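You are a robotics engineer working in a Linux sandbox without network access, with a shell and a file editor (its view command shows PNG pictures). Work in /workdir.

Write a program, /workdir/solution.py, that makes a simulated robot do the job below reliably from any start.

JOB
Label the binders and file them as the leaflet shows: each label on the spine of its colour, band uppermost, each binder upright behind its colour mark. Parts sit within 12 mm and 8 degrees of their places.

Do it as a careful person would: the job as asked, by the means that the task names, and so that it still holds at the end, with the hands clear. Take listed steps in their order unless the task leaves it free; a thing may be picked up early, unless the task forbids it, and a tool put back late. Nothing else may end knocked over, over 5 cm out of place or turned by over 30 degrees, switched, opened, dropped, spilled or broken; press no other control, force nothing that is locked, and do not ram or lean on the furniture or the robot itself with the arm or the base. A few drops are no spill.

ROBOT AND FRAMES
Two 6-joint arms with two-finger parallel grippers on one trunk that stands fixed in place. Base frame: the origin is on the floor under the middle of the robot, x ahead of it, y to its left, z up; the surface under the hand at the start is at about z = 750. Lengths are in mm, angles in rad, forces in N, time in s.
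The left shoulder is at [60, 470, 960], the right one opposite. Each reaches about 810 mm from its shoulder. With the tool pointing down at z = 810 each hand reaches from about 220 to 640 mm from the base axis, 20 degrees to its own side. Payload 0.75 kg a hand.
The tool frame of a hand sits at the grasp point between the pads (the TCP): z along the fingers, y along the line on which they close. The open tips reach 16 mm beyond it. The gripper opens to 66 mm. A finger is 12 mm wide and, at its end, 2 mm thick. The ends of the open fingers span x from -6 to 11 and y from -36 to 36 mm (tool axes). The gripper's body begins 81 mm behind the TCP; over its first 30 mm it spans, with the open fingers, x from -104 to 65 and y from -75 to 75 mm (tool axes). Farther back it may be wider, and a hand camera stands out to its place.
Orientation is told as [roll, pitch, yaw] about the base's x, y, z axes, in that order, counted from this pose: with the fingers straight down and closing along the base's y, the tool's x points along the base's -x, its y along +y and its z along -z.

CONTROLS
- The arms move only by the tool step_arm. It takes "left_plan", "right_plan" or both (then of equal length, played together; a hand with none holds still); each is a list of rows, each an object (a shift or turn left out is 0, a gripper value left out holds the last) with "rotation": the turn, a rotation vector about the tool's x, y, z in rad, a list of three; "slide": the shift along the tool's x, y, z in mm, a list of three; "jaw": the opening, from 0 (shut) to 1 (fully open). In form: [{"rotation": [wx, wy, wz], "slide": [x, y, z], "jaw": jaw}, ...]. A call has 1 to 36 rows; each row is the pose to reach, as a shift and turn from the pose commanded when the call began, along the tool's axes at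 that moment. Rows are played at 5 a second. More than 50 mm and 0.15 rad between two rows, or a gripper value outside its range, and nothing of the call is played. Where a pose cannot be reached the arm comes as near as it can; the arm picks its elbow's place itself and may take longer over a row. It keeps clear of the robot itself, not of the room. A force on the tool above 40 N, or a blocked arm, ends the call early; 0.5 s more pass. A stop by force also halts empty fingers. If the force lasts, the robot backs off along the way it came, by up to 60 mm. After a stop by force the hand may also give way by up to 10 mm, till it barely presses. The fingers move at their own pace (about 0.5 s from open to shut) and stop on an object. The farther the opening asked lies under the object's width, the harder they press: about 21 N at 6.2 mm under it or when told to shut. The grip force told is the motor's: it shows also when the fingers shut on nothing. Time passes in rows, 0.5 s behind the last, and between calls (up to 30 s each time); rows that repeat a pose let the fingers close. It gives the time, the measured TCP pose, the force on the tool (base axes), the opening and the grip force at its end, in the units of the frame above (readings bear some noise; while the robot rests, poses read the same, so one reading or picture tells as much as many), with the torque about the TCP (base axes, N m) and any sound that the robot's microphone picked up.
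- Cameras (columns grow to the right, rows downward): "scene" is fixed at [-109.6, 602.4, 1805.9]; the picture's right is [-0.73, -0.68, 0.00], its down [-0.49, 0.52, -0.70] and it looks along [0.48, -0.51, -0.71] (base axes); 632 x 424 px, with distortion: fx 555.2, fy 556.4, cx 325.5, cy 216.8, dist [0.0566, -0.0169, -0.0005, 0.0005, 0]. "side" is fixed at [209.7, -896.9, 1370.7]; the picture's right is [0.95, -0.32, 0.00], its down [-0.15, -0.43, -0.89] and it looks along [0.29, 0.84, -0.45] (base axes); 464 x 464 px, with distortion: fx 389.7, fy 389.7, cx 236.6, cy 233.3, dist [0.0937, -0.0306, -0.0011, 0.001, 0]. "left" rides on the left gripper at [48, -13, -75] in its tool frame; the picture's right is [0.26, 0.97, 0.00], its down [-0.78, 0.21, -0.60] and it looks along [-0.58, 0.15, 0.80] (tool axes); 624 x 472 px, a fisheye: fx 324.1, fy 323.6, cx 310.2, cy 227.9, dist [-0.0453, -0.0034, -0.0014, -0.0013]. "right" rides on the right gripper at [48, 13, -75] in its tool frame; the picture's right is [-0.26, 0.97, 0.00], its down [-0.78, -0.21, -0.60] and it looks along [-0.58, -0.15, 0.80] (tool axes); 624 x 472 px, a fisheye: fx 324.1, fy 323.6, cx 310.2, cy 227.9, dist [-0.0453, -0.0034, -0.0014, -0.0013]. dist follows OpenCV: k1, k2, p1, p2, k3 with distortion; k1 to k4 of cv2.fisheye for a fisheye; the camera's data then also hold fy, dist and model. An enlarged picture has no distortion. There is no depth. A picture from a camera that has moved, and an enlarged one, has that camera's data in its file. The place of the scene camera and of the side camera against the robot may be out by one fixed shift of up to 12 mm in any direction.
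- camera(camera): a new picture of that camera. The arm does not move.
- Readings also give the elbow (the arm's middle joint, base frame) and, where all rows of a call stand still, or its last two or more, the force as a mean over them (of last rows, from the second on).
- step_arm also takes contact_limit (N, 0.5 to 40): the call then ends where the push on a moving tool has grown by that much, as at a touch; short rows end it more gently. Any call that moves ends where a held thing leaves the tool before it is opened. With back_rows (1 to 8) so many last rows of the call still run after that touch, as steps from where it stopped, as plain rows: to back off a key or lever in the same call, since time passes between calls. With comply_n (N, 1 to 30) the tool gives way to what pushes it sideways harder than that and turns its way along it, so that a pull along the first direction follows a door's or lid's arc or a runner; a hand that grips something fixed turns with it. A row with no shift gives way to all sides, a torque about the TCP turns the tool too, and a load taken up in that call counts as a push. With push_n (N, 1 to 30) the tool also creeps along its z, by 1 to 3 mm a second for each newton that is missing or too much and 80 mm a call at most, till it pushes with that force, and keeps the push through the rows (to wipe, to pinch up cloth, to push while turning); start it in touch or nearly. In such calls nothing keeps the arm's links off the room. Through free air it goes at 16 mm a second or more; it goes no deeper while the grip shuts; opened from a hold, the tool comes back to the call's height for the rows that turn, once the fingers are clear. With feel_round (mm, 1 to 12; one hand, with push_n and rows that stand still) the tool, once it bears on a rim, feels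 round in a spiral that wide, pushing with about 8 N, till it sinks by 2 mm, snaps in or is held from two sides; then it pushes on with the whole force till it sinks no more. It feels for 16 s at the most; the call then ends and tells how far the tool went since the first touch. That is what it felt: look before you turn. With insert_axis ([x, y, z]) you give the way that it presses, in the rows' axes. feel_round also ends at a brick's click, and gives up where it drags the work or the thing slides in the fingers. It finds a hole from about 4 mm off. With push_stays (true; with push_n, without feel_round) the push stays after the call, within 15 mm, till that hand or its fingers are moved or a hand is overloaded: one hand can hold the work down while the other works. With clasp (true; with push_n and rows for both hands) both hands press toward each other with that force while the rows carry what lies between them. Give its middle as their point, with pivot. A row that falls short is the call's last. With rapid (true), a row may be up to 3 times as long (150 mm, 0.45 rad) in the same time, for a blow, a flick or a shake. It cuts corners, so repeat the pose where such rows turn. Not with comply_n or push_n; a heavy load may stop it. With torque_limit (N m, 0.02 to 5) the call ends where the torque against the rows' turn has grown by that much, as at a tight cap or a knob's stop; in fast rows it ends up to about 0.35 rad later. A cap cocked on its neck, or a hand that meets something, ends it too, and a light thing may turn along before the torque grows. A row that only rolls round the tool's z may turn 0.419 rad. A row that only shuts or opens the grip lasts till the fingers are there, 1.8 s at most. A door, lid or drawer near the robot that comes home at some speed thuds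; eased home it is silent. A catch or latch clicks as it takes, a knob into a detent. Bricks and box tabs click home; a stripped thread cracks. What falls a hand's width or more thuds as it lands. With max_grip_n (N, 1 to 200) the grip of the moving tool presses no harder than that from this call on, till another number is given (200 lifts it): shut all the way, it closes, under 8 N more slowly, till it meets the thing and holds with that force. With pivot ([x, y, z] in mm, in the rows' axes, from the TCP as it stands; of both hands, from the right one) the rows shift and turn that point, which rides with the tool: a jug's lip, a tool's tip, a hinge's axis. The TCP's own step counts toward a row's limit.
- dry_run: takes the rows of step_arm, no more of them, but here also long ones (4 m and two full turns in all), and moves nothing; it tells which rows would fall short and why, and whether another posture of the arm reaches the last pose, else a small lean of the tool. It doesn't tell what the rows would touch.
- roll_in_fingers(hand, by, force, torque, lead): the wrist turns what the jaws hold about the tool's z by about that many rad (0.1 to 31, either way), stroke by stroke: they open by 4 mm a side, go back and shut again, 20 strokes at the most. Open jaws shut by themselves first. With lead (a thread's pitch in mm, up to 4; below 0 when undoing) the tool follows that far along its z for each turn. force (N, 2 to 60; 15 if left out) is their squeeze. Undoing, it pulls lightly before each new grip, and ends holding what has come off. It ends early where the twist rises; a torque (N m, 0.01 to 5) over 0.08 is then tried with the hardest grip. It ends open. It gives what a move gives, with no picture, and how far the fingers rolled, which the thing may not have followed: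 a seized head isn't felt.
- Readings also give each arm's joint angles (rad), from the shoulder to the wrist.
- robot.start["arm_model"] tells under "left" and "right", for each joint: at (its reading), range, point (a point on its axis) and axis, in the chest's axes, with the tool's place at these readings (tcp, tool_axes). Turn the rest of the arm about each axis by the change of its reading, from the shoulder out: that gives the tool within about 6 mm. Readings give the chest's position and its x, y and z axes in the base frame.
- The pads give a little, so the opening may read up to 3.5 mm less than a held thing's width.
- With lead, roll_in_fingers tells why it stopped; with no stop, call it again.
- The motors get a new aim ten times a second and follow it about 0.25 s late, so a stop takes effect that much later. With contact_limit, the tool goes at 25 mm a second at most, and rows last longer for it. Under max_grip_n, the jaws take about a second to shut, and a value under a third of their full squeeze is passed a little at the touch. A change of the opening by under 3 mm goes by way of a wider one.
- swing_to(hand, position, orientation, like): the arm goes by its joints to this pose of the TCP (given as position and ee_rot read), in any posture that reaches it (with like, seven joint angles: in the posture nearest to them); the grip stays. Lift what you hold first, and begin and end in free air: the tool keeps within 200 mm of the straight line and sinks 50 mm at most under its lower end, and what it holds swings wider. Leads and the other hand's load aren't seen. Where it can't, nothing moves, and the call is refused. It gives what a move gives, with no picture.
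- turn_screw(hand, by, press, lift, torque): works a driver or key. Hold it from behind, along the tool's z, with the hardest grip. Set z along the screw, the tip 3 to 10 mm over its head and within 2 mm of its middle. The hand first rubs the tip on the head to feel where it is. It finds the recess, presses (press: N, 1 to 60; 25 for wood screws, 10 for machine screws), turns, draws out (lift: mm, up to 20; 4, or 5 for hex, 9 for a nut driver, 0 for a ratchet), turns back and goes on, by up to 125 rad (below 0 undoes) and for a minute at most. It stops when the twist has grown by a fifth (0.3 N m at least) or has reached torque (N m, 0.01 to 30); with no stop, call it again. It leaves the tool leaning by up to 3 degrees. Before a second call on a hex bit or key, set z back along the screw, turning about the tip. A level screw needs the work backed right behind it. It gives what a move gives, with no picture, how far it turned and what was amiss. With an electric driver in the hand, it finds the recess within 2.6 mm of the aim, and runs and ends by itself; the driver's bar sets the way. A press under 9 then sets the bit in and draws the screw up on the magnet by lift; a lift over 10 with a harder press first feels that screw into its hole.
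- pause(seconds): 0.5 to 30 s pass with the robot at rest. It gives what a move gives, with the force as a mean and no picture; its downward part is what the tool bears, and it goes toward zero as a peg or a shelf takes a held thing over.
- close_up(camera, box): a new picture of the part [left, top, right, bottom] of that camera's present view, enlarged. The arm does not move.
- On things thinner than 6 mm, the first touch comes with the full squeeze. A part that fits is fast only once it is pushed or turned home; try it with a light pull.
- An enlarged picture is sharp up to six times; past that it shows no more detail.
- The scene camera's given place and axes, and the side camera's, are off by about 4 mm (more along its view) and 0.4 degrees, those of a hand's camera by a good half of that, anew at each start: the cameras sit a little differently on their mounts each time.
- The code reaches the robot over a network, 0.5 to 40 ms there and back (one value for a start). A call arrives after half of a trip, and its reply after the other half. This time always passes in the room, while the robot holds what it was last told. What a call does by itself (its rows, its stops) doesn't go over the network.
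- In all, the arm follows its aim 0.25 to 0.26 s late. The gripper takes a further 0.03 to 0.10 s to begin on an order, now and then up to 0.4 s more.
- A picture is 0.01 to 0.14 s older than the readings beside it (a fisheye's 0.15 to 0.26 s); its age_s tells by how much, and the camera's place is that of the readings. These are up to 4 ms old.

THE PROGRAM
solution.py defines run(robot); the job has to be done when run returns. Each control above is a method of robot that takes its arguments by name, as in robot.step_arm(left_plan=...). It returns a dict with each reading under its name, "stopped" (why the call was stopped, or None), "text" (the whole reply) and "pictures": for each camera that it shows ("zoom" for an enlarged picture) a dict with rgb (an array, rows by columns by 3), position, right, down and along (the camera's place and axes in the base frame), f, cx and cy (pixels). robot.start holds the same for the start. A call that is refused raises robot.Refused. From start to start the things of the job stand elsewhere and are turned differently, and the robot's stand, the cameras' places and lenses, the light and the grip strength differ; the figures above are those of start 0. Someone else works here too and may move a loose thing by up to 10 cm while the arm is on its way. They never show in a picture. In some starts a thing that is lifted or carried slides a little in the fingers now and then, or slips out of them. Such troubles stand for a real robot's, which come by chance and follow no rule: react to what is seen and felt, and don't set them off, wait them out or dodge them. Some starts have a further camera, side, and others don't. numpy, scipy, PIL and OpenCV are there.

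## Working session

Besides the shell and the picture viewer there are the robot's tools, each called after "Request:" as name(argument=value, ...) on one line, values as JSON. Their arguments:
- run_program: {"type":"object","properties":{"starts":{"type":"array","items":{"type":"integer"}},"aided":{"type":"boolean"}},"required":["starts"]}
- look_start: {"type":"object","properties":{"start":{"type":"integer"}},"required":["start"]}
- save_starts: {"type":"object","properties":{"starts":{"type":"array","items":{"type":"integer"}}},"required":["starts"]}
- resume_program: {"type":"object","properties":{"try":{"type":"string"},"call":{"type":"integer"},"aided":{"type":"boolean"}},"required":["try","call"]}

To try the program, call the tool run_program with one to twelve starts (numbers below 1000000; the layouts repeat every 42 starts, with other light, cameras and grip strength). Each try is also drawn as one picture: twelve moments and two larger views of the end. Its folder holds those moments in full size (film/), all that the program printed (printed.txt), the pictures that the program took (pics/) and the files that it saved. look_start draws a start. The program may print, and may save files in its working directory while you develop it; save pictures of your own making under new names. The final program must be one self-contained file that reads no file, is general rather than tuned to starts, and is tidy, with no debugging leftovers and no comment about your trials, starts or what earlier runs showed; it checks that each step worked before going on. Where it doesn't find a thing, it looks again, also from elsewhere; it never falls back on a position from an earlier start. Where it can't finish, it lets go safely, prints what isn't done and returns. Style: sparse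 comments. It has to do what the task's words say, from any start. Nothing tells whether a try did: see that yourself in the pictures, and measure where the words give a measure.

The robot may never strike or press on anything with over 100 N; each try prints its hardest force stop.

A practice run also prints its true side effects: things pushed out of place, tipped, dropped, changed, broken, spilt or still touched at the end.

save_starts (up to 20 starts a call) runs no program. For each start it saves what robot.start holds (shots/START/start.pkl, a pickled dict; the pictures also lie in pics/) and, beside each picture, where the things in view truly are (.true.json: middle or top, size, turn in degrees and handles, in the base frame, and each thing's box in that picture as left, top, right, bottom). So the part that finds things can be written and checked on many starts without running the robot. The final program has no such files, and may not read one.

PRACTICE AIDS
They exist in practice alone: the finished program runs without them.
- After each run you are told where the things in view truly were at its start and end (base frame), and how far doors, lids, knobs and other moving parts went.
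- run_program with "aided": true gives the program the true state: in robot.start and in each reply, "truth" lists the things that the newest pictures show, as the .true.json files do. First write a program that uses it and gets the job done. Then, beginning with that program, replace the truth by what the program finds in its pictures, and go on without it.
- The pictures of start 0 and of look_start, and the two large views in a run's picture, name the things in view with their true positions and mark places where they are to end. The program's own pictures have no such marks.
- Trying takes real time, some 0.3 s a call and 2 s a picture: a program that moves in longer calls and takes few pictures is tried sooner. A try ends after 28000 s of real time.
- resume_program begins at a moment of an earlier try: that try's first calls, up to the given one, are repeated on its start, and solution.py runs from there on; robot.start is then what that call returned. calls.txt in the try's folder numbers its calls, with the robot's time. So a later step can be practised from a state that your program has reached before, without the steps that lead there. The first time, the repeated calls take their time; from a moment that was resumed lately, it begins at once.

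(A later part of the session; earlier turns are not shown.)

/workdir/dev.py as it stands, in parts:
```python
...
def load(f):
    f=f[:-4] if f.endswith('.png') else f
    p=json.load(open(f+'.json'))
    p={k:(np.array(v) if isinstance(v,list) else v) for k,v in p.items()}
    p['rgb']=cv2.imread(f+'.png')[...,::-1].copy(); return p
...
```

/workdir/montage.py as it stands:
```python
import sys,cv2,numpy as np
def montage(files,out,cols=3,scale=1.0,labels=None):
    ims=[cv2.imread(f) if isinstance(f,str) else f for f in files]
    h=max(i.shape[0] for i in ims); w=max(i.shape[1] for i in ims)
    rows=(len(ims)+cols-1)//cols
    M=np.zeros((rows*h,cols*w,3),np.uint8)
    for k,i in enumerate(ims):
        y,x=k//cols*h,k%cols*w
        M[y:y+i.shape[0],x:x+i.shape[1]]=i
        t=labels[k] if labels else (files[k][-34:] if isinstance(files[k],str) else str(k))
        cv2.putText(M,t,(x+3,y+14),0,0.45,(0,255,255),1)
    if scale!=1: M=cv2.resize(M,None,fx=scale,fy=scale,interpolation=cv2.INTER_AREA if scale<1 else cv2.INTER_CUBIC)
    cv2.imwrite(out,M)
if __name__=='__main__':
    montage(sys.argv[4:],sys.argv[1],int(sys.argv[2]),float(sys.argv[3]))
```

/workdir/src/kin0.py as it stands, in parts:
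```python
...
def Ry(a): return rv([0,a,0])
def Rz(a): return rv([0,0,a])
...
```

Request:
run_program(starts=[2,7,28,37])

```text
start 2: the program ran to its end; ended at 48 s after 42 calls; force stops 0; side effects: none; picture: runs/018_start2/film.png
truly, at the start (base frame, mm): binder holder middle [607.0, -451.0, 845.0], turned 0.0 degrees; red binder middle [500.0, 246.0, 842.0], turned -63.0 degrees; red spine label middle [387.0, -52.0, 810.0], turned -72.0 degrees; blue binder middle [441.0, 364.0, 842.0], turned -63.0 degrees; blue spine label middle [421.0, -155.0, 810.0], turned -72.0 degrees; yellow binder middle [540.0, 167.0, 842.0], turned -63.0 degrees; yellow spine label middle [376.0, -18.0, 810.0], turned -72.0 degrees; green binder middle [461.0, 325.0, 842.0], turned -63.0 degrees; green spine label middle [432.0, -189.0, 810.0], turned -72.0 degrees; purple binder middle [520.0, 207.0, 842.0], turned -63.0 degrees; purple spine label middle [398.0, -86.0, 810.0], turned -72.0 degrees; orange binder middle [481.0, 285.0, 842.0], turned -63.0 degrees; orange spine label middle [409.0, -121.0, 810.0], turned -72.0 degrees; label block middle [428.0, -96.0, 780.0], turned -72.0 degrees; leaflet middle [666.0, -136.0, 889.0], turned -102.0 degrees; slotted sorter middle [490.0, 266.0, 775.0], turned -63.0 degrees
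truly, at the end (base frame, mm): binder holder middle [607.0, -451.0, 845.0], turned 0.0 degrees; red binder middle [500.0, 246.0, 842.0], turned -63.0 degrees; red spine label middle [387.0, -52.0, 810.0], turned -72.0 degrees; blue binder middle [441.0, 364.0, 842.0], turned -63.0 degrees; blue spine label middle [421.0, -155.0, 810.0], turned -72.0 degrees; yellow binder middle [540.0, 167.0, 842.0], turned -63.0 degrees; yellow spine label middle [376.0, -18.0, 810.0], turned -72.0 degrees; green binder middle [461.0, 325.0, 842.0], turned -63.0 degrees; green spine label middle [432.0, -189.0, 810.0], turned -72.0 degrees; purple binder middle [520.0, 207.0, 842.0], turned -63.0 degrees; purple spine label middle [398.0, -86.0, 810.0], turned -72.0 degrees; orange binder middle [481.0, 285.0, 842.0], turned -63.0 degrees; orange spine label middle [409.0, -121.0, 810.0], turned -72.0 degrees; leaflet middle [666.0, -136.0, 889.0], turned -102.0 degrees; label block middle [428.0, -96.0, 780.0], turned -72.0 degrees
wall 2229.7806606292725 2492
wall 2289.2909257411957 48.1

start 7: the program ran to its end; ended at 51 s after 42 calls; force stops 0; side effects: none; picture: runs/018_start7/film.png
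truly, at the start (base frame, mm): binder holder middle [453.0, -390.0, 845.0], turned -75.0 degrees; red binder middle [499.0, 235.0, 842.0], turned -83.0 degrees; red spine label middle [541.0, -46.0, 810.0], turned -116.0 degrees; blue binder middle [484.0, 366.0, 842.0], turned -83.0 degrees; blue spine label middle [493.0, -142.0, 810.0], turned -116.0 degrees; yellow binder middle [510.0, 147.0, 842.0], turned -83.0 degrees; yellow spine label middle [557.0, -13.0, 810.0], turned -116.0 degrees; green binder middle [489.0, 322.0, 842.0], turned -83.0 degrees; green spine label middle [477.0, -175.0, 810.0], turned -116.0 degrees; purple binder middle [504.0, 191.0, 842.0], turned -83.0 degrees; purple spine label middle [525.0, -78.0, 810.0], turned -116.0 degrees; orange binder middle [494.0, 278.0, 842.0], turned -83.0 degrees; orange spine label middle [509.0, -110.0, 810.0], turned -116.0 degrees; slotted sorter middle [497.0, 256.0, 775.0], turned -83.0 degrees; label block middle [540.0, -105.0, 780.0], turned -116.0 degrees; leaflet middle [709.0, -4.0, 889.0], turned -95.0 degrees
truly, at the end (base frame, mm): binder holder middle [453.0, -390.0, 845.0], turned -75.0 degrees; red binder middle [499.0, 235.0, 842.0], turned -83.0 degrees; red spine label middle [541.0, -46.0, 810.0], turned -116.0 degrees; blue binder middle [484.0, 366.0, 842.0], turned -83.0 degrees; blue spine label middle [493.0, -142.0, 810.0], turned -116.0 degrees; yellow binder middle [510.0, 147.0, 842.0], turned -83.0 degrees; yellow spine label middle [557.0, -13.0, 810.0], turned -116.0 degrees; green binder middle [489.0, 322.0, 842.0], turned -83.0 degrees; green spine label middle [477.0, -175.0, 810.0], turned -116.0 degrees; purple binder middle [504.0, 191.0, 842.0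], turned -83.0 degrees; purple spine label middle [525.0, -78.0, 810.0], turned -116.0 degrees; orange binder middle [494.0, 278.0, 842.0], turned -83.0 degrees; orange spine label middle [509.0, -110.0, 810.0], turned -116.0 degrees; label block middle [540.0, -105.0, 780.0], turned -116.0 degrees
truly, parts that move: right cable flap turns from 0 (shut) to 100 (open) degrees: -0 at the start, -0 to -0 on the way, -0 at the end
wall 2230.183791399002 2504
wall 2292.795421600342 50.8

start 28: the program ran to its end; ended at 49 s after 42 calls; force stops 0; side effects: none; picture: runs/018_start28/film.png
truly, at the start (base frame, mm): binder holder middle [471.0, -312.0, 845.0], turned -1.0 degrees; red binder middle [486.0, 367.0, 842.0], turned -89.0 degrees; red spine label middle [388.0, 89.0, 810.0], turned -61.0 degrees; blue binder middle [483.0, 499.0, 842.0], turned -89.0 degrees; blue spine label middle [440.0, -6.0, 810.0], turned -61.0 degrees; yellow binder middle [488.0, 279.0, 842.0], turned -89.0 degrees; yellow spine label middle [371.0, 120.0, 810.0], turned -61.0 degrees; green binder middle [484.0, 455.0, 842.0], turned -89.0 degrees; green spine label middle [457.0, -38.0, 810.0], turned -61.0 degrees; purple binder middle [487.0, 323.0, 842.0], turned -89.0 degrees; purple spine label middle [405.0, 57.0, 810.0], turned -61.0 degrees; orange binder middle [485.0, 411.0, 842.0], turned -89.0 degrees; orange spine label middle [423.0, 25.0, 810.0], turned -61.0 degrees; label block middle [436.0, 53.0, 780.0], turned -61.0 degrees; slotted sorter middle [485.0, 389.0, 775.0], turned -89.0 degrees; leaflet middle [702.0, 57.0, 889.0], turned -90.0 degrees
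truly, at the end (base frame, mm): binder holder middle [471.0, -312.0, 845.0], turned -1.0 degrees; red binder middle [486.0, 367.0, 842.0], turned -89.0 degrees; red spine label middle [388.0, 89.0, 810.0], turned -61.0 degrees; blue binder middle [483.0, 499.0, 842.0], turned -89.0 degrees; blue spine label middle [440.0, -6.0, 810.0], turned -61.0 degrees; yellow binder middle [488.0, 279.0, 842.0], turned -89.0 degrees; yellow spine label middle [371.0, 120.0, 810.0], turned -61.0 degrees; green binder middle [484.0, 455.0, 842.0], turned -89.0 degrees; green spine label middle [457.0, -38.0, 810.0], turned -61.0 degrees; purple binder middle [487.0, 323.0, 842.0], turned -89.0 degrees; purple spine label middle [405.0, 57.0, 810.0], turned -61.0 degrees; orange binder middle [485.0, 411.0, 842.0], turned -89.0 degrees; orange spine label middle [423.0, 25.0, 810.0], turned -61.0 degrees; metal spacer middle [779.0, -727.0, 896.0], turned 90.0 degrees; paper cup middle [675.0, -568.0, 803.0], turned 90.0 degrees; drinking straw middle [807.0, -846.0, 1034.0], turned 128.0 degrees
truly, parts that move: clip box lid turns from 0 (shut) to 150 (open) degrees: -0 at the start, -0 to -0 on the way, -0 at the end
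wall 2229.2034883499146 2480
wall 2289.7694597244263 49.3

start 37: the program ran to its end; ended at 51 s after 42 calls; force stops 0; side effects: none; picture: runs/018_start37/film.png
truly, at the start (base frame, mm): binder holder middle [597.0, -409.0, 845.0], turned 78.0 degrees; red binder middle [501.0, 233.0, 842.0], turned -80.0 degrees; red spine label middle [509.0, 2.0, 810.0], turned -98.0 degrees; blue binder middle [478.0, 363.0, 842.0], turned -80.0 degrees; blue spine label middle [494.0, -105.0, 810.0], turned -98.0 degrees; yellow binder middle [517.0, 146.0, 842.0], turned -80.0 degrees; yellow spine label middle [513.0, 38.0, 810.0], turned -98.0 degrees; green binder middle [486.0, 319.0, 842.0], turned -80.0 degrees; green spine label middle [490.0, -141.0, 810.0], turned -98.0 degrees; purple binder middle [509.0, 189.0, 842.0], turned -80.0 degrees; purple spine label middle [504.0, -34.0, 810.0], turned -98.0 degrees; orange binder middle [494.0, 276.0, 842.0], turned -80.0 degrees; orange spine label middle [499.0, -70.0, 810.0], turned -98.0 degrees; slotted sorter middle [498.0, 254.0, 775.0], turned -80.0 degrees; label block middle [527.0, -55.0, 780.0], turned -98.0 degrees; leaflet middle [706.0, -15.0, 889.0], turned -87.0 degrees
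truly, at the end (base frame, mm): binder holder middle [597.0, -409.0, 845.0], turned 78.0 degrees; red binder middle [501.0, 233.0, 842.0], turned -80.0 degrees; red spine label middle [509.0, 2.0, 810.0], turned -98.0 degrees; blue binder middle [478.0, 363.0, 842.0], turned -80.0 degrees; blue spine label middle [494.0, -105.0, 810.0], turned -98.0 degrees; yellow binder middle [517.0, 146.0, 842.0], turned -80.0 degrees; yellow spine label middle [513.0, 38.0, 810.0], turned -98.0 degrees; green binder middle [486.0, 319.0, 842.0], turned -80.0 degrees; green spine label middle [490.0, -141.0, 810.0], turned -98.0 degrees; purple binder middle [509.0, 189.0, 842.0], turned -80.0 degrees; purple spine label middle [504.0, -34.0, 810.0], turned -98.0 degrees; orange binder middle [494.0, 276.0, 842.0], turned -80.0 degrees; orange spine label middle [499.0, -70.0, 810.0], turned -98.0 degrees; label block middle [527.0, -55.0, 780.0], turned -98.0 degrees
wall 2230.1545264720917 2500
wall 2295.0476229190826 50.7
```

```bash
cd /workdir; ls runs | tail -4; nproc
```

```text
018_start2
018_start28
018_start37
018_start7
2
```

```bash
cd /workdir; cat > fit_servo.py <<'E'
exec(open('dev.py').read())
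def gfeat(h,q):
    A=Rz(q[0]); ax=[np.array([0,0,1.]),A[:,1],A[:,1]]
    R3=A@Ry(q[1]+q[2]); R4=R3@Rz(q[3]); R5=R4@Ry(q[4]); R6=R5@Rz(q[5])
    ax+=[R3[:,2],R4[:,1],R5[:,2]]
    V=[A@Ry(q[1])@[0,0,1],A@Ry(q[1])@[1,0,0],R3[:,2],R6[:,2],R6[:,0],R6[:,1]]
    first=[1,1,2,5,5,5]
    return np.array([[np.cross(v,[0,0,-1])@a if j<=f else 0 for v,f in zip(V,first)] for j,a in enumerate(ax)])
for f in sorted(glob.glob('runs/018*/log.pkl')):
    L=pickle.load(open(f,'rb'))
    for h in ('left','right'):
        X=[];Y=[];S=[]
        for a,b in zip(L,L[1:]):
            if b['tag']=='pause': continue
            X.append(gfeat(h,b[h][1])); Y.append(b[h][1]-b[h][0]); S.append(b[h][1]-a[h][1])
        X,Y,S=map(np.array,(X,Y,S))
        out=[]
        for j in range(6):
            m=np.abs(S[:,j])>.002
            cols=[c for c in ([],[0,2,3],[2,3],[3],[3,4],[4])[j]]
            A=np.c_[np.sign(S[m,j]),X[m,j][:,cols]]; c=np.linalg.lstsq(A,Y[m,j],rcond=None)[0]
            out.append(f"{(c*1000).round(1)} sd {1000*np.std(Y[m,j]-A@c):.1f}")
        print(f[9:16],h[0],' | '.join(out))
h='left'
for a,b in list(zip(L,L[1:]))[:22]: print(b['tag'][0],(1000*(b[h][0]-a[h][0])).round(0),(1000*(b[h][1]-a[h][1])).round(1),(1000*(b[h][1]-b[h][0])).round(1))
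E
python3 fit_servo.py
```

```text
start2/ l [-7.] sd 3.7 | [-8.2 21.6 13.7  2.6] sd 3.7 | [-9.4 10.8  4.2] sd 3.6 | [-3.1  8.4] sd 3.6 | [-1.8  5.5 -2.1] sd 3.6 | [-6.9 -0.4] sd 4.4
start2/ r [-3.8] sd 2.0 | [-13.3  24.3   6.6   4.4] sd 5.1 | [-7.3 16.1  1.3] sd 9.6 | [-3.1  9.3] sd 2.6 | [-2.1  1.3 -4.7] sd 5.5 | [-4.3 -5.7] sd 3.2
start28 l [-4.8] sd 2.4 | [-6.9 23.2 10.7  9. ] sd 6.0 | [-6.5 12.8 -1.3] sd 5.4 | [-1.2 11.1] sd 6.1 | [-1.3  0.9 -3.5] sd 3.3 | [-2.1  0.5] sd 7.2
start28 r [-3.8] sd 2.9 | [-8.8  9.9 16.3  0.3] sd 5.6 | [-7.4 11.4 -1.3] sd 7.5 | [-2.1  7.9] sd 4.8 | [-1.5  9.8  2. ] sd 4.5 | [-5.9  2.1] sd 5.5
start37 l [-3.6] sd 1.7 | [-8.4 19.2 13.   0.6] sd 4.6 | [-8.2 10.1  2.7] sd 3.4 | [-3.2  7.6] sd 3.1 | [-1.7  5.  -2.7] sd 2.7 | [-4.  -0.3] sd 3.5
start37 r [-4.7] sd 2.1 | [-8.  22.9  9.4 13.7] sd 4.5 | [-8.7 10.2  1.4] sd 3.8 | [-1.9 10.1] sd 2.7 | [-2.4  7.1  1.4] sd 3.9 | [-3.5  5.8] sd 3.7
start7/ l [-3.8] sd 2.0 | [-12.   16.1  12.4   0.4] sd 3.9 | [-6.5 10.3  1.6] sd 6.7 | [-2.3 10.5] sd 3.2 | [-1.7  7.3 -1.6] sd 3.4 | [-4.9 -2.6] sd 3.9
start7/ r [-4.8] sd 2.3 | [-10.7  25.4  10.5  -0. ] sd 4.0 | [-7.7  7.3  4.6] sd 3.6 | [-3.7  9. ] sd 3.2 | [-2.4  6.6 -7.1] sd 2.8 | [-4.1 -4.2] sd 3.9
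m [ 171. -197.  114.  833.   54. -467.] [ 166. -192.   94.  822.   59. -464.] [ -4.   24.9   0.7 -10.7  -0.    7.1]
p [0. 0. 0. 0. 0. 0.] [0. 0. 0. 2. 0. 0.] [-4.  24.9  0.7 -8.7 -0.   7.1]
m [-24. -14. -12.   6.  -4. -60.] [-18. -16.   0.   9.  -3. -63.] [ 2.2 23.2 12.4 -5.5  1.2  3.8]
m [  1.   6.   4.  -2.  13. -12.] [  0.   0.   0.  -4.   8. -10.] [ 1.2 17.6  8.9 -7.9 -3.9  6.3]
m [  -80.  -227.  -129.  -606.   -25. -1121.] [  -80.  -225.  -121.  -593.   -15. -1121.] [ 1.5 19.7 17.   5.5  5.7  6.5]
m [ -6.   9.  -6.  16. -21. -17.] [ -3.   0.  -8.   5. -18. -17.] [ 4.7 10.7 15.4 -5.5  8.4  6.3]
m [-10.   8.  -6.  -6.   4.   4.] [-13.   0.  -2.   2.  -5.  -4.] [ 1.9  2.9 19.3  2.3 -1.  -1.4]
m [ 167.  353.  130. -642.    7.  319.] [ 159.  353.  113. -634.    5.  309.] [ -6.3   2.9   2.3  10.2  -3.5 -11.2]
m [  6.  -6.  -2.  -2. -19. -15.] [  7.   5.   4.  -9. -21.   0.] [-5.5 14.   8.4  3.2 -5.   3.9]
m [-16.  12.   5.  -7. -18.  14.] [ -5.   5.   0.  -5. -10.   0.] [ 5.6  6.9  3.5  4.8  2.8 -9.7]
m [ 186.   75.   24. -379.  122.  877.] [ 174.   75.   21. -372.  117.  880.] [-6.5  7.1  0.3 12.2 -1.9 -7.1]
p [0. 0. 0. 0. 0. 0.] [ 0.  0.  1. -7.  0.  3.] [-6.5  7.1  1.3  5.2 -1.9 -4.1]
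m [ -3.  -1. -15. -45.  -8. -38.] [  0.   0.   0. -36.  -7. -27.] [-3.9  7.7 16.2 13.8 -0.4  6.5]
m [ -4.   1. -10.  -1.   7.   1.] [ 0.  0. -5. -9.  3. -2.] [ 0.5  7.  21.   5.6 -4.3  3.9]
m [ 243.  351. -781.  401. -353. -784.] [ 241.  362. -797.  396. -337. -784.] [-1.9 17.6  4.6  0.1 12.1  4.1]
m [ 5. 14. 27.  7. 12. 10.] [ 0.  5. 22. 11.  0. -2.] [-6.9  8.5 -0.4  4.3 -0.1 -7.6]
m [-2.  1. -2. -8. -2.  8.] [0. 7. 2. 0. 4. 7.] [-4.5 14.8  4.  11.8  5.5 -8.7]
m [-163. -361.  374.  769.  248.  311.] [-152. -347.  374.  745.  239.  315.] [  6.3  28.6   3.8 -11.9  -3.   -4.8]
m [-26.   2. -37.  -2.  24. -10.] [-31.   0. -14.   7.  24.  -2.] [ 1.7 26.4 26.4 -3.  -3.5  3. ]
m [-4.  1. -4. -4.  3. -1.] [ 0.  0. -9. -7.  6. -2.] [ 6.  25.5 21.3 -5.5 -0.7  1.5]
m [-332.  292. -217.   49.   64. 1322.] [-335.  275. -218.   47.   64. 1314.] [ 3.   8.3 20.6 -7.5 -0.8 -6.6]
p [0. 0. 0. 0. 0. 0.] [ 0.  0. -2.  0.  0.  2.] [ 3.   8.3 18.6 -7.5 -0.8 -4.6]
```

```bash
cd /workdir; sed -i 's/^    L=pickle.load(open(f,.rb.))$/&\n    for b in L:\n        for h in ("left","right"): b[h]=(b[h][0],near(h,b[h][4],b[h][1]))+b[h][2:]+(b[h][1],)/' fit_servo.py; sed -i 's/(1000\*(b\[h\]\[1\]-b\[h\]\[0\])).round(1))$/(1000*(b[h][1]-b[h][0])).round(1),(1000*(b[h][1]-b[h][5])).round(0))/' fit_servo.py; python3 fit_servo.py | cut -c1-200 | head -24
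```

```text
start2/ l [-6.7] sd 3.8 | [-9.2 21.5 14.   1.9] sd 3.3 | [-9.5 10.2  4.5] sd 4.0 | [-3.1  8.8] sd 3.8 | [-1.8  5.8 -1.1] sd 3.9 | [-6.9  1.4] sd 4.9
start2/ r [-3.9] sd 2.1 | [-13.1  26.7   5.7   5. ] sd 5.6 | [-8.  16.6  3.6] sd 9.5 | [-3.2  8.6] sd 2.8 | [-1.9  0.7 -4.3] sd 5.4 | [-4.  -4.3] sd 3.0
start28 l [-4.8] sd 2.4 | [-8.7 17.1 11.6  5.4] sd 3.3 | [-6.4 12.  -0.2] sd 6.0 | [-1.5  9.6] sd 5.9 | [-1.6 -0.3 -3.4] sd 3.6 | [-3.4 -5.7] sd 5.3
start28 r [-3.9] sd 2.8 | [-9.6  8.2 15.   1.8] sd 5.3 | [-7.5 12.8 -3.3] sd 7.6 | [-2.9  7.4] sd 4.5 | [-1.5  8.7  2. ] sd 4.4 | [-5.1  2.9] sd 6.4
start37 l [-3.5] sd 1.9 | [-8.7 18.6 13.5  3.4] sd 2.7 | [-7.9  9.5  3.5] sd 3.2 | [-3.5  7.5] sd 2.7 | [-2.   3.6  0.4] sd 2.5 | [-3.9 -3.4] sd 3.2
start37 r [-4.4] sd 2.1 | [-8.1 19.7 10.9 11. ] sd 3.8 | [-8.2 11.3  0.5] sd 4.7 | [-2.1 10.4] sd 3.0 | [-2.4  6.9  2.2] sd 4.0 | [-2.9  2.9] sd 3.5
start7/ l [-3.8] sd 1.9 | [-9.6  5.3 15.6 -0.7] sd 6.6 | [-5.2  9.2  3.7] sd 7.7 | [-2.4 10.4] sd 3.1 | [-1.7  6.9 -1.2] sd 3.3 | [-5. -6.] sd 3.9
start7/ r [-4.7] sd 2.7 | [-11.5  29.3  10.2  -1.3] sd 2.8 | [-5.8  7.3  7.1] sd 4.9 | [-3.5  8.3] sd 3.3 | [-2.3  6.3 -5.4] sd 2.9 | [-4.1 -3.7] sd 3.5
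m [ 171. -197.  114.  833.   54. -467.] [ 165.5 -192.    94.5  822.1   57.3 -464.8] [-4.8 24.8  0.9 -9.9 -1.8  7.3] [-1. -0.  0.  1. -2.  0.]
p [0. 0. 0. 0. 0. 0.] [ 0.2 -0.   0.2  2.3  1.4 -0.2] [-4.6 24.7  1.1 -7.5 -0.4  7. ] [-1. -0.  0.  1. -0. -0.]
m [-24. -14. -12.   6.  -4. -60.] [-16.6 -15.3   0.6   7.8  -3.9 -64.5] [ 3.  23.8 13.4 -5.5 -0.1  2.3] [ 1.  1.  1. -0. -1. -2.]
m [  1.   6.   4.  -2.  13. -12.] [ -0.8   0.2  -1.7  -3.7  10.9 -10. ] [ 1.2 18.4  8.1 -7.7 -2.3  4.7] [-0.  1. -1.  0.  2. -2.]
m [  -80.  -227.  -129.  -606.   -25. -1121.] [  -78.9  -224.3  -121.2  -594.2   -15.7 -1118.8] [ 2.5 21.2 16.1  4.5  6.6  7.1] [ 1.  2. -1. -1.  1.  1.]
m [ -6.   9.  -6.  16. -21. -17.] [ -5.   -1.7  -7.1   7.  -18.7 -18.8] [ 3.7 10.5 15.5 -4.5  8.5  5.1] [-1. -0.  0.  1.  0. -1.]
m [-10.   8.  -6.  -6.   4.   4.] [-13.    1.1  -2.2   2.6  -5.6  -4.8] [ 0.9  3.9 19.1  3.9 -1.4 -3.4] [-1.  1. -0.  2. -0. -2.]
m [ 167.  353.  130. -642.    7.  319.] [ 160.5  352.3  114.2 -635.7    5.2  311.9] [ -5.7   3.2   3.5  10.   -3.7 -10.3] [ 1.  0.  1. -0. -0.  1.]
m [  6.  -6.  -2.  -2. -19. -15.] [  5.4   4.9   2.7  -8.6 -19.9  -1.1] [-6.5 14.2  8.3  3.5 -4.2  3.7] [-1.  0. -0.  0.  1. -0.]
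m [-16.  12.   5.  -7. -18.  14.] [ -4.3   6.   -0.1  -5.3 -11.4   0.5] [ 5.3  8.1  3.2  4.8  2.2 -9.3] [-0.  1. -0. -0. -1.  0.]
m [ 186.   75.   24. -379.  122.  877.] [ 174.7   73.7   21.2 -371.6  116.4  878.8] [-6.1  6.9  0.2 12.6 -3.  -8. ] [ 0. -0. -0.  0. -1. -1.]
p [0. 0. 0. 0. 0. 0.] [-0.2  0.5  1.2 -6.3  0.9  3.5] [-6.3  7.4  1.4  6.3 -2.  -4.5] [ 0.  0.  0.  1. -0. -0.]
m [ -3.  -1. -15. -45.  -8. -38.] [  0.7  -1.1   1.3 -37.2  -8.2 -27.6] [-3.1  7.  17.6 13.7 -1.7  5.6] [ 1. -1.  1. -0. -1. -1.]
m [ -4.   1. -10.  -1.   7.   1.] [-0.1 -0.5 -4.1 -7.2  2.5 -1.6] [ 1.3  5.7 23.4  7.3 -6.1  3.4] [ 1. -1.  2.  2. -2. -1.]
m [ 243.  351. -781.  401. -353. -784.] [ 239.8  362.8 -798.5  394.7 -335.9 -783.2] [-2.4 17.1  5.5  0.6 11.5  4.3] [-0. -0.  1.  0. -1.  0.]
m [ 5. 14. 27.  7. 12. 10.] [-0.3  7.  19.1 12.3  2.5 -3.4] [-7.7 10.  -2.4  6.   1.7 -8.8] [-1.  2. -2.  2.  2. -1.]
```

```bash
cd /workdir; for r in 002_start1 005_start1 007_start1 008_start22 009_start1 011_start28; do echo $r $(ls runs/$r/pics/*.png | xargs -n1 basename | tr '\n' ' '); done; python3 montage.py v/a.png 3 0.8 $(ls runs/002_start1/pics/*.png | grep -v '/000_' | head -6)
```

```text
002_start1 000_left.png 000_right.png 000_scene.png 000_side.png
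005_start1 000_left.png 000_right.png 000_scene.png 000_side.png 029_left.png
007_start1 000_left.png 000_right.png 000_scene.png 000_side.png 003_right.png 006_right.png 007_zoom.png 010_right.png 015_right.png 016_zoom.png 017_zoom.png 019_right.png
008_start22 000_left.png 000_right.png 000_scene.png 000_side.png 002_right.png 006_left.png 014_left.png 015_zoom.png 018_left.png 019_zoom.png 021_zoom.png 023_zoom.png 025_zoom.png 026_left.png
009_start1 000_left.png 000_right.png 000_scene.png 000_side.png 004_zoom.png 005_zoom.png 009_zoom.png 010_zoom.png
011_start28 031_right.png 032_zoom.png 034_zoom.png 036_zoom.png 038_zoom.png 040_zoom.png 043_zoom.png 045_zoom.pngTraceback (most recent call last):
  File "/workdir/montage.py", line 15, in <module>
    montage(sys.argv[4:],sys.argv[1],int(sys.argv[2]),float(sys.argv[3]))
    ~~~~~~~^^^^^^^^^^^^^^^^^^^^^^^^^^^^^^^^^^^^^^^^^^^^^^^^^^^^^^^^^^^^^^
  File "/workdir/montage.py", line 4, in montage
    h=max(i.shape[0] for i in ims); w=max(i.shape[1] for i in ims)
ValueError: max() iterable argument is empty
```

View /workdir/v/a.png

```text
The path /workdir/v/a.png does not exist. Please provide a valid path.
```

```bash
mkdir -p /workdir/v; cd /workdir; cat > src/10_base.py <<'E'
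"""Labels six binders and files them in the holder, behind their colour marks."""
import cv2
import numpy as np
from scipy.optimize import linear_sum_assignment
from scipy.spatial.transform import Rotation

inv, norm = np.linalg.inv, np.linalg.norm
X, Y, Z = np.eye(3)
TABLE = 750.0


class Trouble(Exception):
    """A step did not work out."""


# ---------------------------------------------------------------- geometry

def pose(R=None, p=(0, 0, 0)):
    T = np.eye(4)
    if R is not None:
        T[:3, :3] = R
    T[:3, 3] = p
    return T


def rot(axis, angle):
    angle = np.asarray(angle, float)
    i, j = (axis + 1) % 3, (axis + 2) % 3
    R = np.zeros(angle.shape + (3, 3))
    R[..., axis, axis] = 1
    R[..., i, i] = R[..., j, j] = np.cos(angle)
    R[..., j, i] = np.sin(angle)
    R[..., i, j] = -np.sin(angle)
    return R


def rotvec(T):
    return Rotation.from_matrix(T[..., :3, :3]).as_rotvec()


def shift(x=0, y=0, z=0):
    return pose(p=(x, y, z))


def flat(x, y, z, yaw):
    return pose(rot(2, yaw), (x, y, z))


def yaw_of(T):
    return np.arctan2(T[1, 0], T[0, 0])


def wrap(angle):
    return (angle + np.pi) % (2 * np.pi) - np.pi


def apply(T, points):
    moved = np.asarray(points, float) @ np.swapaxes(T[..., :3, :3], -1, -2)
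    return moved + (T[:3, 3] if T.ndim == 2 else T[..., None, :3, 3])


def apart(A, B):
    return norm(A[:3, 3] - B[:3, 3]), norm(rotvec(inv(A) @ B))


def line_of_poses(A, B, step=15, turn=0.06):
    far, angle = apart(A, B)
    n = int(max(1, np.ceil(far / step), np.ceil(angle / turn)))
    spin = rotvec(inv(A) @ B)
    return [pose(A[:3, :3] @ Rotation.from_rotvec(spin * t).as_matrix(), A[:3, 3] + t * (B[:3, 3] - A[:3, 3]))
            for t in np.arange(1, n + 1) / n]


DOWN = np.diag([-1.0, 1.0, -1.0])


def grasp(point, lean=0.0, flip=False):
    """Tool pose pointing down at a point, closing along y, its wrist leaning toward -x."""
    return pose(rot(1, -lean) @ rot(2, np.pi * flip) @ DOWN, point)


# -------------------------------------------------------------- kinematics

SHOULDER = {'left': np.array([60.0, 470, 960]), 'right': np.array([60.0, -470, 960])}
UPPER_ARM, FOREARM, HAND = np.array([59.5, 0, 300]), 300.0, 199.7
LOWEST = np.array([-1.9, -1.815, 0.2, -3.054, 0.15, -3.054])
HIGHEST = np.array([1.9, 1.2217, 3.1067, 3.054, 2.199, 3.054])


def chain(side, q):
    q = np.asarray(q, float)
    base = rot(2, q[..., 0])
    upper = base @ rot(1, q[..., 1])
    fore = base @ rot(1, q[..., 1] + q[..., 2])
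    elbow = SHOULDER[side] + upper @ UPPER_ARM
    wrist = elbow + FOREARM * fore[..., 2]
    T = np.zeros(q.shape[:-1] + (4, 4))
    T[..., :3, :3] = fore @ rot(2, q[..., 3]) @ rot(1, q[..., 4]) @ rot(2, q[..., 5])
    T[..., :3, 3] = wrist + HAND * T[..., :3, 2]
    T[..., 3, 3] = 1
    return elbow, wrist, T


def fk(side, q):
    return chain(side, q)[2]


def ik(side, T):
    """Joint angles with the wrist bent forward; out of reach, the elbow comes out below its range."""
    T = np.asarray(T, float)
    w = T[..., :3, 3] - HAND * T[..., :3, 2] - SHOULDER[side]
    length, offset = norm(UPPER_ARM), np.arctan2(UPPER_ARM[0], UPPER_ARM[2])
    c = ((w * w).sum(-1) - length ** 2 - FOREARM ** 2) / (2 * length * FOREARM)
    bend = np.arccos(np.clip(c, -1, 1)) - np.maximum(c - 1, 0)
    pan = np.arctan2(w[..., 1], w[..., 0])
    lift = (np.arctan2(np.hypot(w[..., 0], w[..., 1]), w[..., 2]) - offset
            - np.arctan2(FOREARM * np.sin(bend), length + FOREARM * np.cos(bend)))
    M = np.swapaxes(rot(2, pan) @ rot(1, lift + bend + offset), -1, -2) @ T[..., :3, :3]
    return np.stack([pan, lift, bend + offset, np.arctan2(M[..., 1, 2], M[..., 0, 2]),
                     np.arccos(np.clip(M[..., 2, 2], -1, 1)), np.arctan2(M[..., 2, 1], -M[..., 2, 0])], -1)


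def slack(q):
    """How far the joints stay from the ends of their ranges."""
    return np.minimum(q - LOWEST - [0, 0, 0.1, 0, 0, 0], HIGHEST - q).min(-1)


def gravity(q):
    """Leverage of the upper arm, forearm and hand on each joint."""
    base = rot(2, q[0])
    fore = base @ rot(1, q[1] + q[2])
    rolled = fore @ rot(2, q[3])
    tool = rolled @ rot(1, q[4]) @ rot(2, q[5])
    axes = np.array([Z, base[:, 1], base[:, 1], fore[:, 2], rolled[:, 1], tool[:, 2]])
    links = np.array([base @ rot(1, q[1]) @ UPPER_ARM / 306, fore[:, 2], tool[:, 2], tool[:, 0]])
    return axes @ np.cross(links, -Z).T


E
cat > src/20_arm.py <<'E'
# --------------------------------------------------------------------- arms

SAG = np.array([[0, 0, 0, 0], [21, 9, 4, 0], [0, 10.5, 3, 0], [0, 0, 9, 0], [0, 0, 6, -1.5], [0, 0, 0, -1.5]]) / 1000
FRICTION = np.array([4.3, 9.5, 7.5, 2.8, 2.0, 4.5]) / 1000
FLEX = np.zeros((6, 4))
DOUBT = np.array([12, 12, 15, 20, 25, 20]) / 1000


class Arm:
    """One soft arm. Its angles q are the motors' readings plus the error that the hand camera has shown."""

    def __init__(self, robot, side):
        self.robot, self.side = robot, side
        self.error, self.doubt = np.zeros(6), np.diag(DOUBT ** 2)
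        self.bias = np.zeros(6)
        self.take(robot.start)
        self.aim = fk(side, self.motors - self.sag(self.motors))

    def take(self, reply):
        name = self.side
        R = Rotation.from_euler('xyz', reply[name + '_ee_rot']).as_matrix() @ DOWN
        self.read = pose(R, reply[name + '_position'])
        self.motors = ik(name, self.read)
        self.opening = reply[name + '_opening']
        self.force = np.array(reply.get(name + '_mean force', reply[name + '_wrist_force']))
        self.reply = reply

    def sag(self, q):
        return (SAG * gravity(q)).sum(1)

    def flex(self, q):
        return (FLEX * gravity(q)).sum(1) + self.error

    @property
    def q(self):
        return self.motors + self.flex(self.motors)

    @property
    def pose(self):
        return fk(self.side, self.q)

    def anchor(self):
        """Makes the commanded pose known; for free air only."""
        angles = Rotation.from_matrix(self.aim[:3, :3] @ DOWN).as_euler('xyz')
        try:
            self.take(self.robot.swing_to(hand=self.side, position=self.aim[:3, 3].tolist(),
                                          orientation=angles.tolist()))
            self.bias[:] = 0
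        except self.robot.Refused:
            pass

    def send(self, aims, jaw=None, **options):
        """Plays commanded poses; returns whether all of them were played."""
        for first in range(0, len(aims), 36):
            rows = []
            for T in aims[first:first + 36]:
                D = inv(self.aim) @ T
                rows.append({'rotation': rotvec(D).tolist(), 'slide': D[:3, 3].tolist()})
                if jaw is not None:
                    rows[-1]['jaw'] = jaw / 66
            self.take(self.robot.step_arm(**{self.side + '_plan': rows}, **options))
            self.aim = T
            if self.reply['stopped']:
                self.aim = self.read
                return False
        return True

    def follow(self, path, step=40, turn=0.13, jaw=None, **options):
        """Goes through the given joint angles, allowing for sag and friction."""
        orders, last, pull = [ik(self.side, self.aim)], self.q, 0
        for q in path:
            pull = np.tanh((q - last) / 0.002 + pull)
            motors = q - self.flex(q)
            orders.append(np.clip(motors - self.sag(motors) - self.bias + FRICTION * pull, LOWEST + 0.02, HIGHEST - 0.02))
            last = q
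        self.doubt = self.doubt + np.diag(DOUBT ** 2) * min(0.3, 0.01 + 0.15 * np.abs(last - self.q).max())
        return self.send(self.rows(np.array(orders), step, turn), jaw, **options)

    def rows(self, orders, step, turn):
        fine = np.vstack([np.linspace(a, b, int(np.abs(b - a).max() / 0.004) + 2)[1:] for a, b in zip(orders, orders[1:])])
        fine = np.vstack([orders[:1], fine])
        T = fk(self.side, fine)
        cost = np.maximum.reduce([norm(np.diff(T[:, :3, 3], axis=0), axis=1) / step,
                                  norm(rotvec(inv(T[:-1]) @ T[1:]), axis=1) / turn,
                                  np.abs(np.diff(fine, axis=0)).max(1) / 0.2])
        along = np.cumsum(cost)
        marks = np.linspace(0, along[-1], int(along[-1]) + 2)[1:]
        return list(T[1 + np.minimum(np.searchsorted(along, marks), len(along) - 1)])

    def solve(self, poses):
        path = ik(self.side, np.array(poses))
        if slack(path).min() < -0.04 or np.abs(np.diff(np.vstack([self.q, path]), axis=0)).max() > 0.8:
            raise Trouble(f'the {self.side} arm does not reach there')
        return path

    def slide(self, *poses, **options):
        """Moves the tool in straight lines."""
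        way = [self.pose]
        for T in poses:
            way += line_of_poses(way[-1], T)
        return self.follow(self.solve(way[1:]), **options)

    def settle(self, goal, within=1.0, tries=3, **options):
        """Moves to a pose nearby and works off what is left."""
        for i in range(tries):
            far, angle = apart(self.pose, goal)
            if far < within and angle < within * 0.012:
                break
            if not self.slide(goal, **options):
                return False
            self.bias += 0.6 * np.clip(self.q - ik(self.side, goal), -0.02, 0.02)
        return True

    def jaw(self, opening, rows=1, **options):
        self.send([self.aim] * rows, opening, **options)
        return self.opening


E
cat > src/90_dbg.py <<'E'
import pickle, time
np.set_printoptions(precision=1, suppress=True, linewidth=170)
def truth(r): return {t['name']:t for t in r.get('truth',[])}
def show(A,tag='',goal=None):
    r,h=A.reply,A.side
    extra=[l for l in r['text'].split('\n') if not l.startswith(('t:','left_','right_','chest','left joints','right joints','stopped'))]
    e='' if goal is None else f"e {A.pose[:3,3]-goal[:3,3]} {np.degrees(apart(A.pose,goal)[1]):.1f}"
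    print(tag,h[0],r['t'],A.pose[:3,3],e,'F',A.force,'o',A.opening,r[h+'_finger_force'],(r['stopped'] or '')[:90],extra or '')
def view_pose(h,eye,at):
    best=None
    C=pose(np.array([[.26,.97,0],[-.78,.21,-.6],[-.58,.15,.8]]).T,[48,-13,-75]) if h=='left' else pose(np.array([[-.26,.97,0],[-.78,-.21,-.6],[-.58,-.15,.8]]).T,[48,13,-75])
    u,_,v=np.linalg.svd(C[:3,:3]); C[:3,:3]=u@v
    z=np.array(at,float)-eye; z/=norm(z); x=np.cross(z,[0.01,0,1]); x/=norm(x)
    for a in np.radians(np.arange(-180,180,10)):
        T=pose(np.c_[x,np.cross(z,x),z],eye)@pose(rot(2,a)@rot(0,-.35))@inv(C); q=ik(h,T)
        c=abs(q[3])+abs(q[5])*.5-T[2,3]/100
        if slack(q)>.1 and (best is None or c<best[0]): best=(c,q)
    return None if best is None else best[1]
E
cat > exp1.py <<'E'
def run(robot):
    R=Arm(robot,'right'); R.anchor(); log=[]
    def snap(tag):
        r=robot.camera(camera='right'); r['pictures']['right']['tag']=tag; log.append((R.motors.copy(),r['pictures']['right'],truth(r))); return truth(r)
    R.follow([ik('right',grasp([330,-400,1200],0.0))],jaw=0); T=snap('survey')
    h=T['binder holder']; H=flat(*h['centre'][:2],750,np.radians(h['yaw']))
    for e in ([0,-260,330],[230,-180,330],[-250,-160,330],[-290,0,300],[-200,200,350],[0,250,350],[0,-20,420],[-55,-130,300]):
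        q=view_pose('right',apply(H,e),apply(H,[0,0,90]))
        if q is None or fk('right',q)[2,3]<975: print('skip',e); continue
        up=fk('right',q); up[2,3]+=0
        mid=(R.q+q)/2; mid[1]-=.2
        R.follow([mid,q]); g=fk('right',q); show(R,'view',g); R.settle(g); show(R,'   settled',g); snap(str(e))
    pickle.dump(log,open('log.pkl','wb'))
    # push
    a=apply(H,[-150,55,165]); g=flat(*a,np.radians(h['yaw'])-np.pi/2)@grasp([0,0,0])
    q=ik('right',shift(z=120)@g); mid=(R.q+q)/2; mid[1]-=.2
    R.follow([mid,q]); R.slide(g); R.settle(g); show(R,'pre',g)
    for i in range(5):
        R.slide(shift(*(H[:3,0]*(20+10*i)))@g,step=5); robot.pause(seconds=.5); show(R,'push')
        if R.reply['stopped']: break
    R.slide(g,shift(z=120)@g); print(snap('end')['binder holder'])
E
cat > mk.sh <<'E'
cd /workdir; cat src/[1-8]0_*.py src/90_dbg.py ${1:-exp1.py} > solution.py; python3 -c "import solution" && wc -l solution.py
E
bash mk.sh
```

```text
295 solution.py
```

Request:
run_program(starts=[28], aided=true)

```text
start 28: the program ran to its end; ended at 49 s after 44 calls; force stops 0; side effects: none; picture: runs/019_start28/film.png
truly, at the start (base frame, mm): binder holder middle [471.0, -312.0, 845.0], turned -1.0 degrees; red binder middle [486.0, 367.0, 842.0], turned -89.0 degrees; red spine label middle [388.0, 89.0, 810.0], turned -61.0 degrees; blue binder middle [483.0, 499.0, 842.0], turned -89.0 degrees; blue spine label middle [440.0, -6.0, 810.0], turned -61.0 degrees; yellow binder middle [488.0, 279.0, 842.0], turned -89.0 degrees; yellow spine label middle [371.0, 120.0, 810.0], turned -61.0 degrees; green binder middle [484.0, 455.0, 842.0], turned -89.0 degrees; green spine label middle [457.0, -38.0, 810.0],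 turned -61.0 degrees; purple binder middle [487.0, 323.0, 842.0], turned -89.0 degrees; purple spine label middle [405.0, 57.0, 810.0], turned -61.0 degrees; orange binder middle [485.0, 411.0, 842.0], turned -89.0 degrees; orange spine label middle [423.0, 25.0, 810.0], turned -61.0 degrees; label block middle [436.0, 53.0, 780.0], turned -61.0 degrees; slotted sorter middle [485.0, 389.0, 775.0], turned -89.0 degrees; leaflet middle [702.0, 57.0, 889.0], turned -90.0 degrees
truly, at the end (base frame, mm): binder holder middle [499.0, -309.0, 845.0], turned -6.0 degrees; red binder middle [486.0, 367.0, 842.0], turned -89.0 degrees; red spine label middle [388.0, 89.0, 810.0], turned -61.0 degrees; blue binder middle [483.0, 499.0, 842.0], turned -89.0 degrees; blue spine label middle [440.0, -6.0, 810.0], turned -61.0 degrees; yellow binder middle [488.0, 279.0, 842.0], turned -89.0 degrees; yellow spine label middle [371.0, 120.0, 810.0], turned -61.0 degrees; green binder middle [484.0, 455.0, 842.0], turned -89.0 degrees; green spine label middle [457.0, -38.0, 810.0], turned -61.0 degrees; purple binder middle [487.0, 323.0, 842.0], turned -89.0 degrees; purple spine label middle [405.0, 57.0, 810.0], turned -61.0 degrees; orange binder middle [485.0, 411.0, 842.0], turned -89.0 degrees; orange spine label middle [423.0, 25.0, 810.0], turned -61.0 degrees; slotted sorter middle [485.0, 389.0, 775.0], turned -89.0 degrees; label block middle [436.0, 53.0, 780.0], turned -61.0 degrees; leaflet middle [702.0, 57.0, 889.0], turned -90.0 degrees
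view r 5.8 [ 488.1 -520.1 1012.5] e [-1.6 -1.7  1. ] 0.6 F [-10.    4.8  -0.9] o 0.0 22.4  
   settled r 8.0 [ 489.7 -518.1 1011.9] e [0.  0.3 0.4] 0.2 F [-10.9   4.8  -1.4] o 0.0 22.6  
skip [230, -180, 330]
view r 12.1 [ 278.1 -412.2 1045.7] e [ 0.5 -0.4  4. ] 0.4 F [2.3 0.3 4.3] o 0.0 23.0  
   settled r 14.3 [ 277.8 -412.1 1041.1] e [ 0.2 -0.3 -0.6] 0.2 F [0.4 0.7 2.9] o 0.0 22.6  
view r 16.8 [ 262.6 -294.5 1014. ] e [-1.8  1.1 -4. ] 0.6 F [-0.7 -4.7 -2.7] o 0.0 23.2  
   settled r 18.9 [ 265.  -296.3 1017.8] e [ 0.6 -0.7 -0.2] 0.2 F [-1.  -4.3 -1.9] o 0.0 22.4  
view r 21.2 [ 340.3 -141.6 1048.7] e [-0.2 -0.1  0.3] 0.5 F [ -6.9 -10.7  -4.4] o 0.0 22.8  
   settled r 21.2 [ 340.3 -141.6 1048.7] e [-0.2 -0.1  0.3] 0.5 F [ -6.9 -10.7  -4.4] o 0.0 22.8  
skip [0, 250, 350]
view r 23.9 [ 493.4 -342.5 1084.4] e [ 0.3 -2.2  1.1] 0.5 F [-13.   -2.4  -6.4] o 0.0 23.3  
   settled r 25.4 [ 492.6 -340.1 1083.2] e [-0.5  0.2 -0.1] 0.1 F [4.9 0.8 3.8] o 0.0 22.4  
view r 27.7 [ 458.4 -391.8  988.7] e [1.  1.4 1.1] 0.4 F [0.3 1.2 3. ] o 0.0 22.9  
   settled r 29.8 [ 456.8 -392.6  986.2] e [-0.6  0.6 -1.4] 0.3 F [ 4.8  0.1 -1.7] o 0.0 23.0  
pre r 36.0 [ 322.  -254.   914.4] e [ 0.   0.4 -0.6] 0.1 F [3.4 3.1 1.1] o 0.0 22.7  
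push r 37.5 [ 339.9 -255.1  915.7]  F [-9.1 -4.7  0.7] o 0.0 22.4  
push r 39.7 [ 347.6 -251.2  917.4]  F [-10.5  -3.3   2.5] o 0.0 22.9  
push r 41.8 [ 356.3 -249.6  918.4]  F [-12.7  -2.6   4.5] o 0.0 22.8  
push r 43.9 [ 365.3 -249.8  919.1]  F [-11.5  -4.7   5.1] o 0.0 22.8  
push r 46.0 [ 375.3 -248.7  919.3]  F [-14.8  -2.9   7.2] o 0.0 22.7  
{'name': 'binder holder', 'centre': [499.0, -309.0, 845.0], 'size': [225.0, 184.0, 190.0], 'yaw': -6.0, 'tilt': 0, 'foot_top_z': [750.0, 940.0]}
```

```bash
cd /workdir; python3 - <<'E'
import cv2,glob,numpy as np
fs=[f for f in sorted(glob.glob('runs/019_start28/pics/*.png')) if '/000_' not in f][:6]
ims=[(255*(cv2.imread(f)/255.)**.6).astype('u1') for f in fs]
cv2.imwrite('v/a.png',np.vstack([np.hstack(ims[:3]),np.hstack(ims[3:])]))
E
```

```text
(no output)
```

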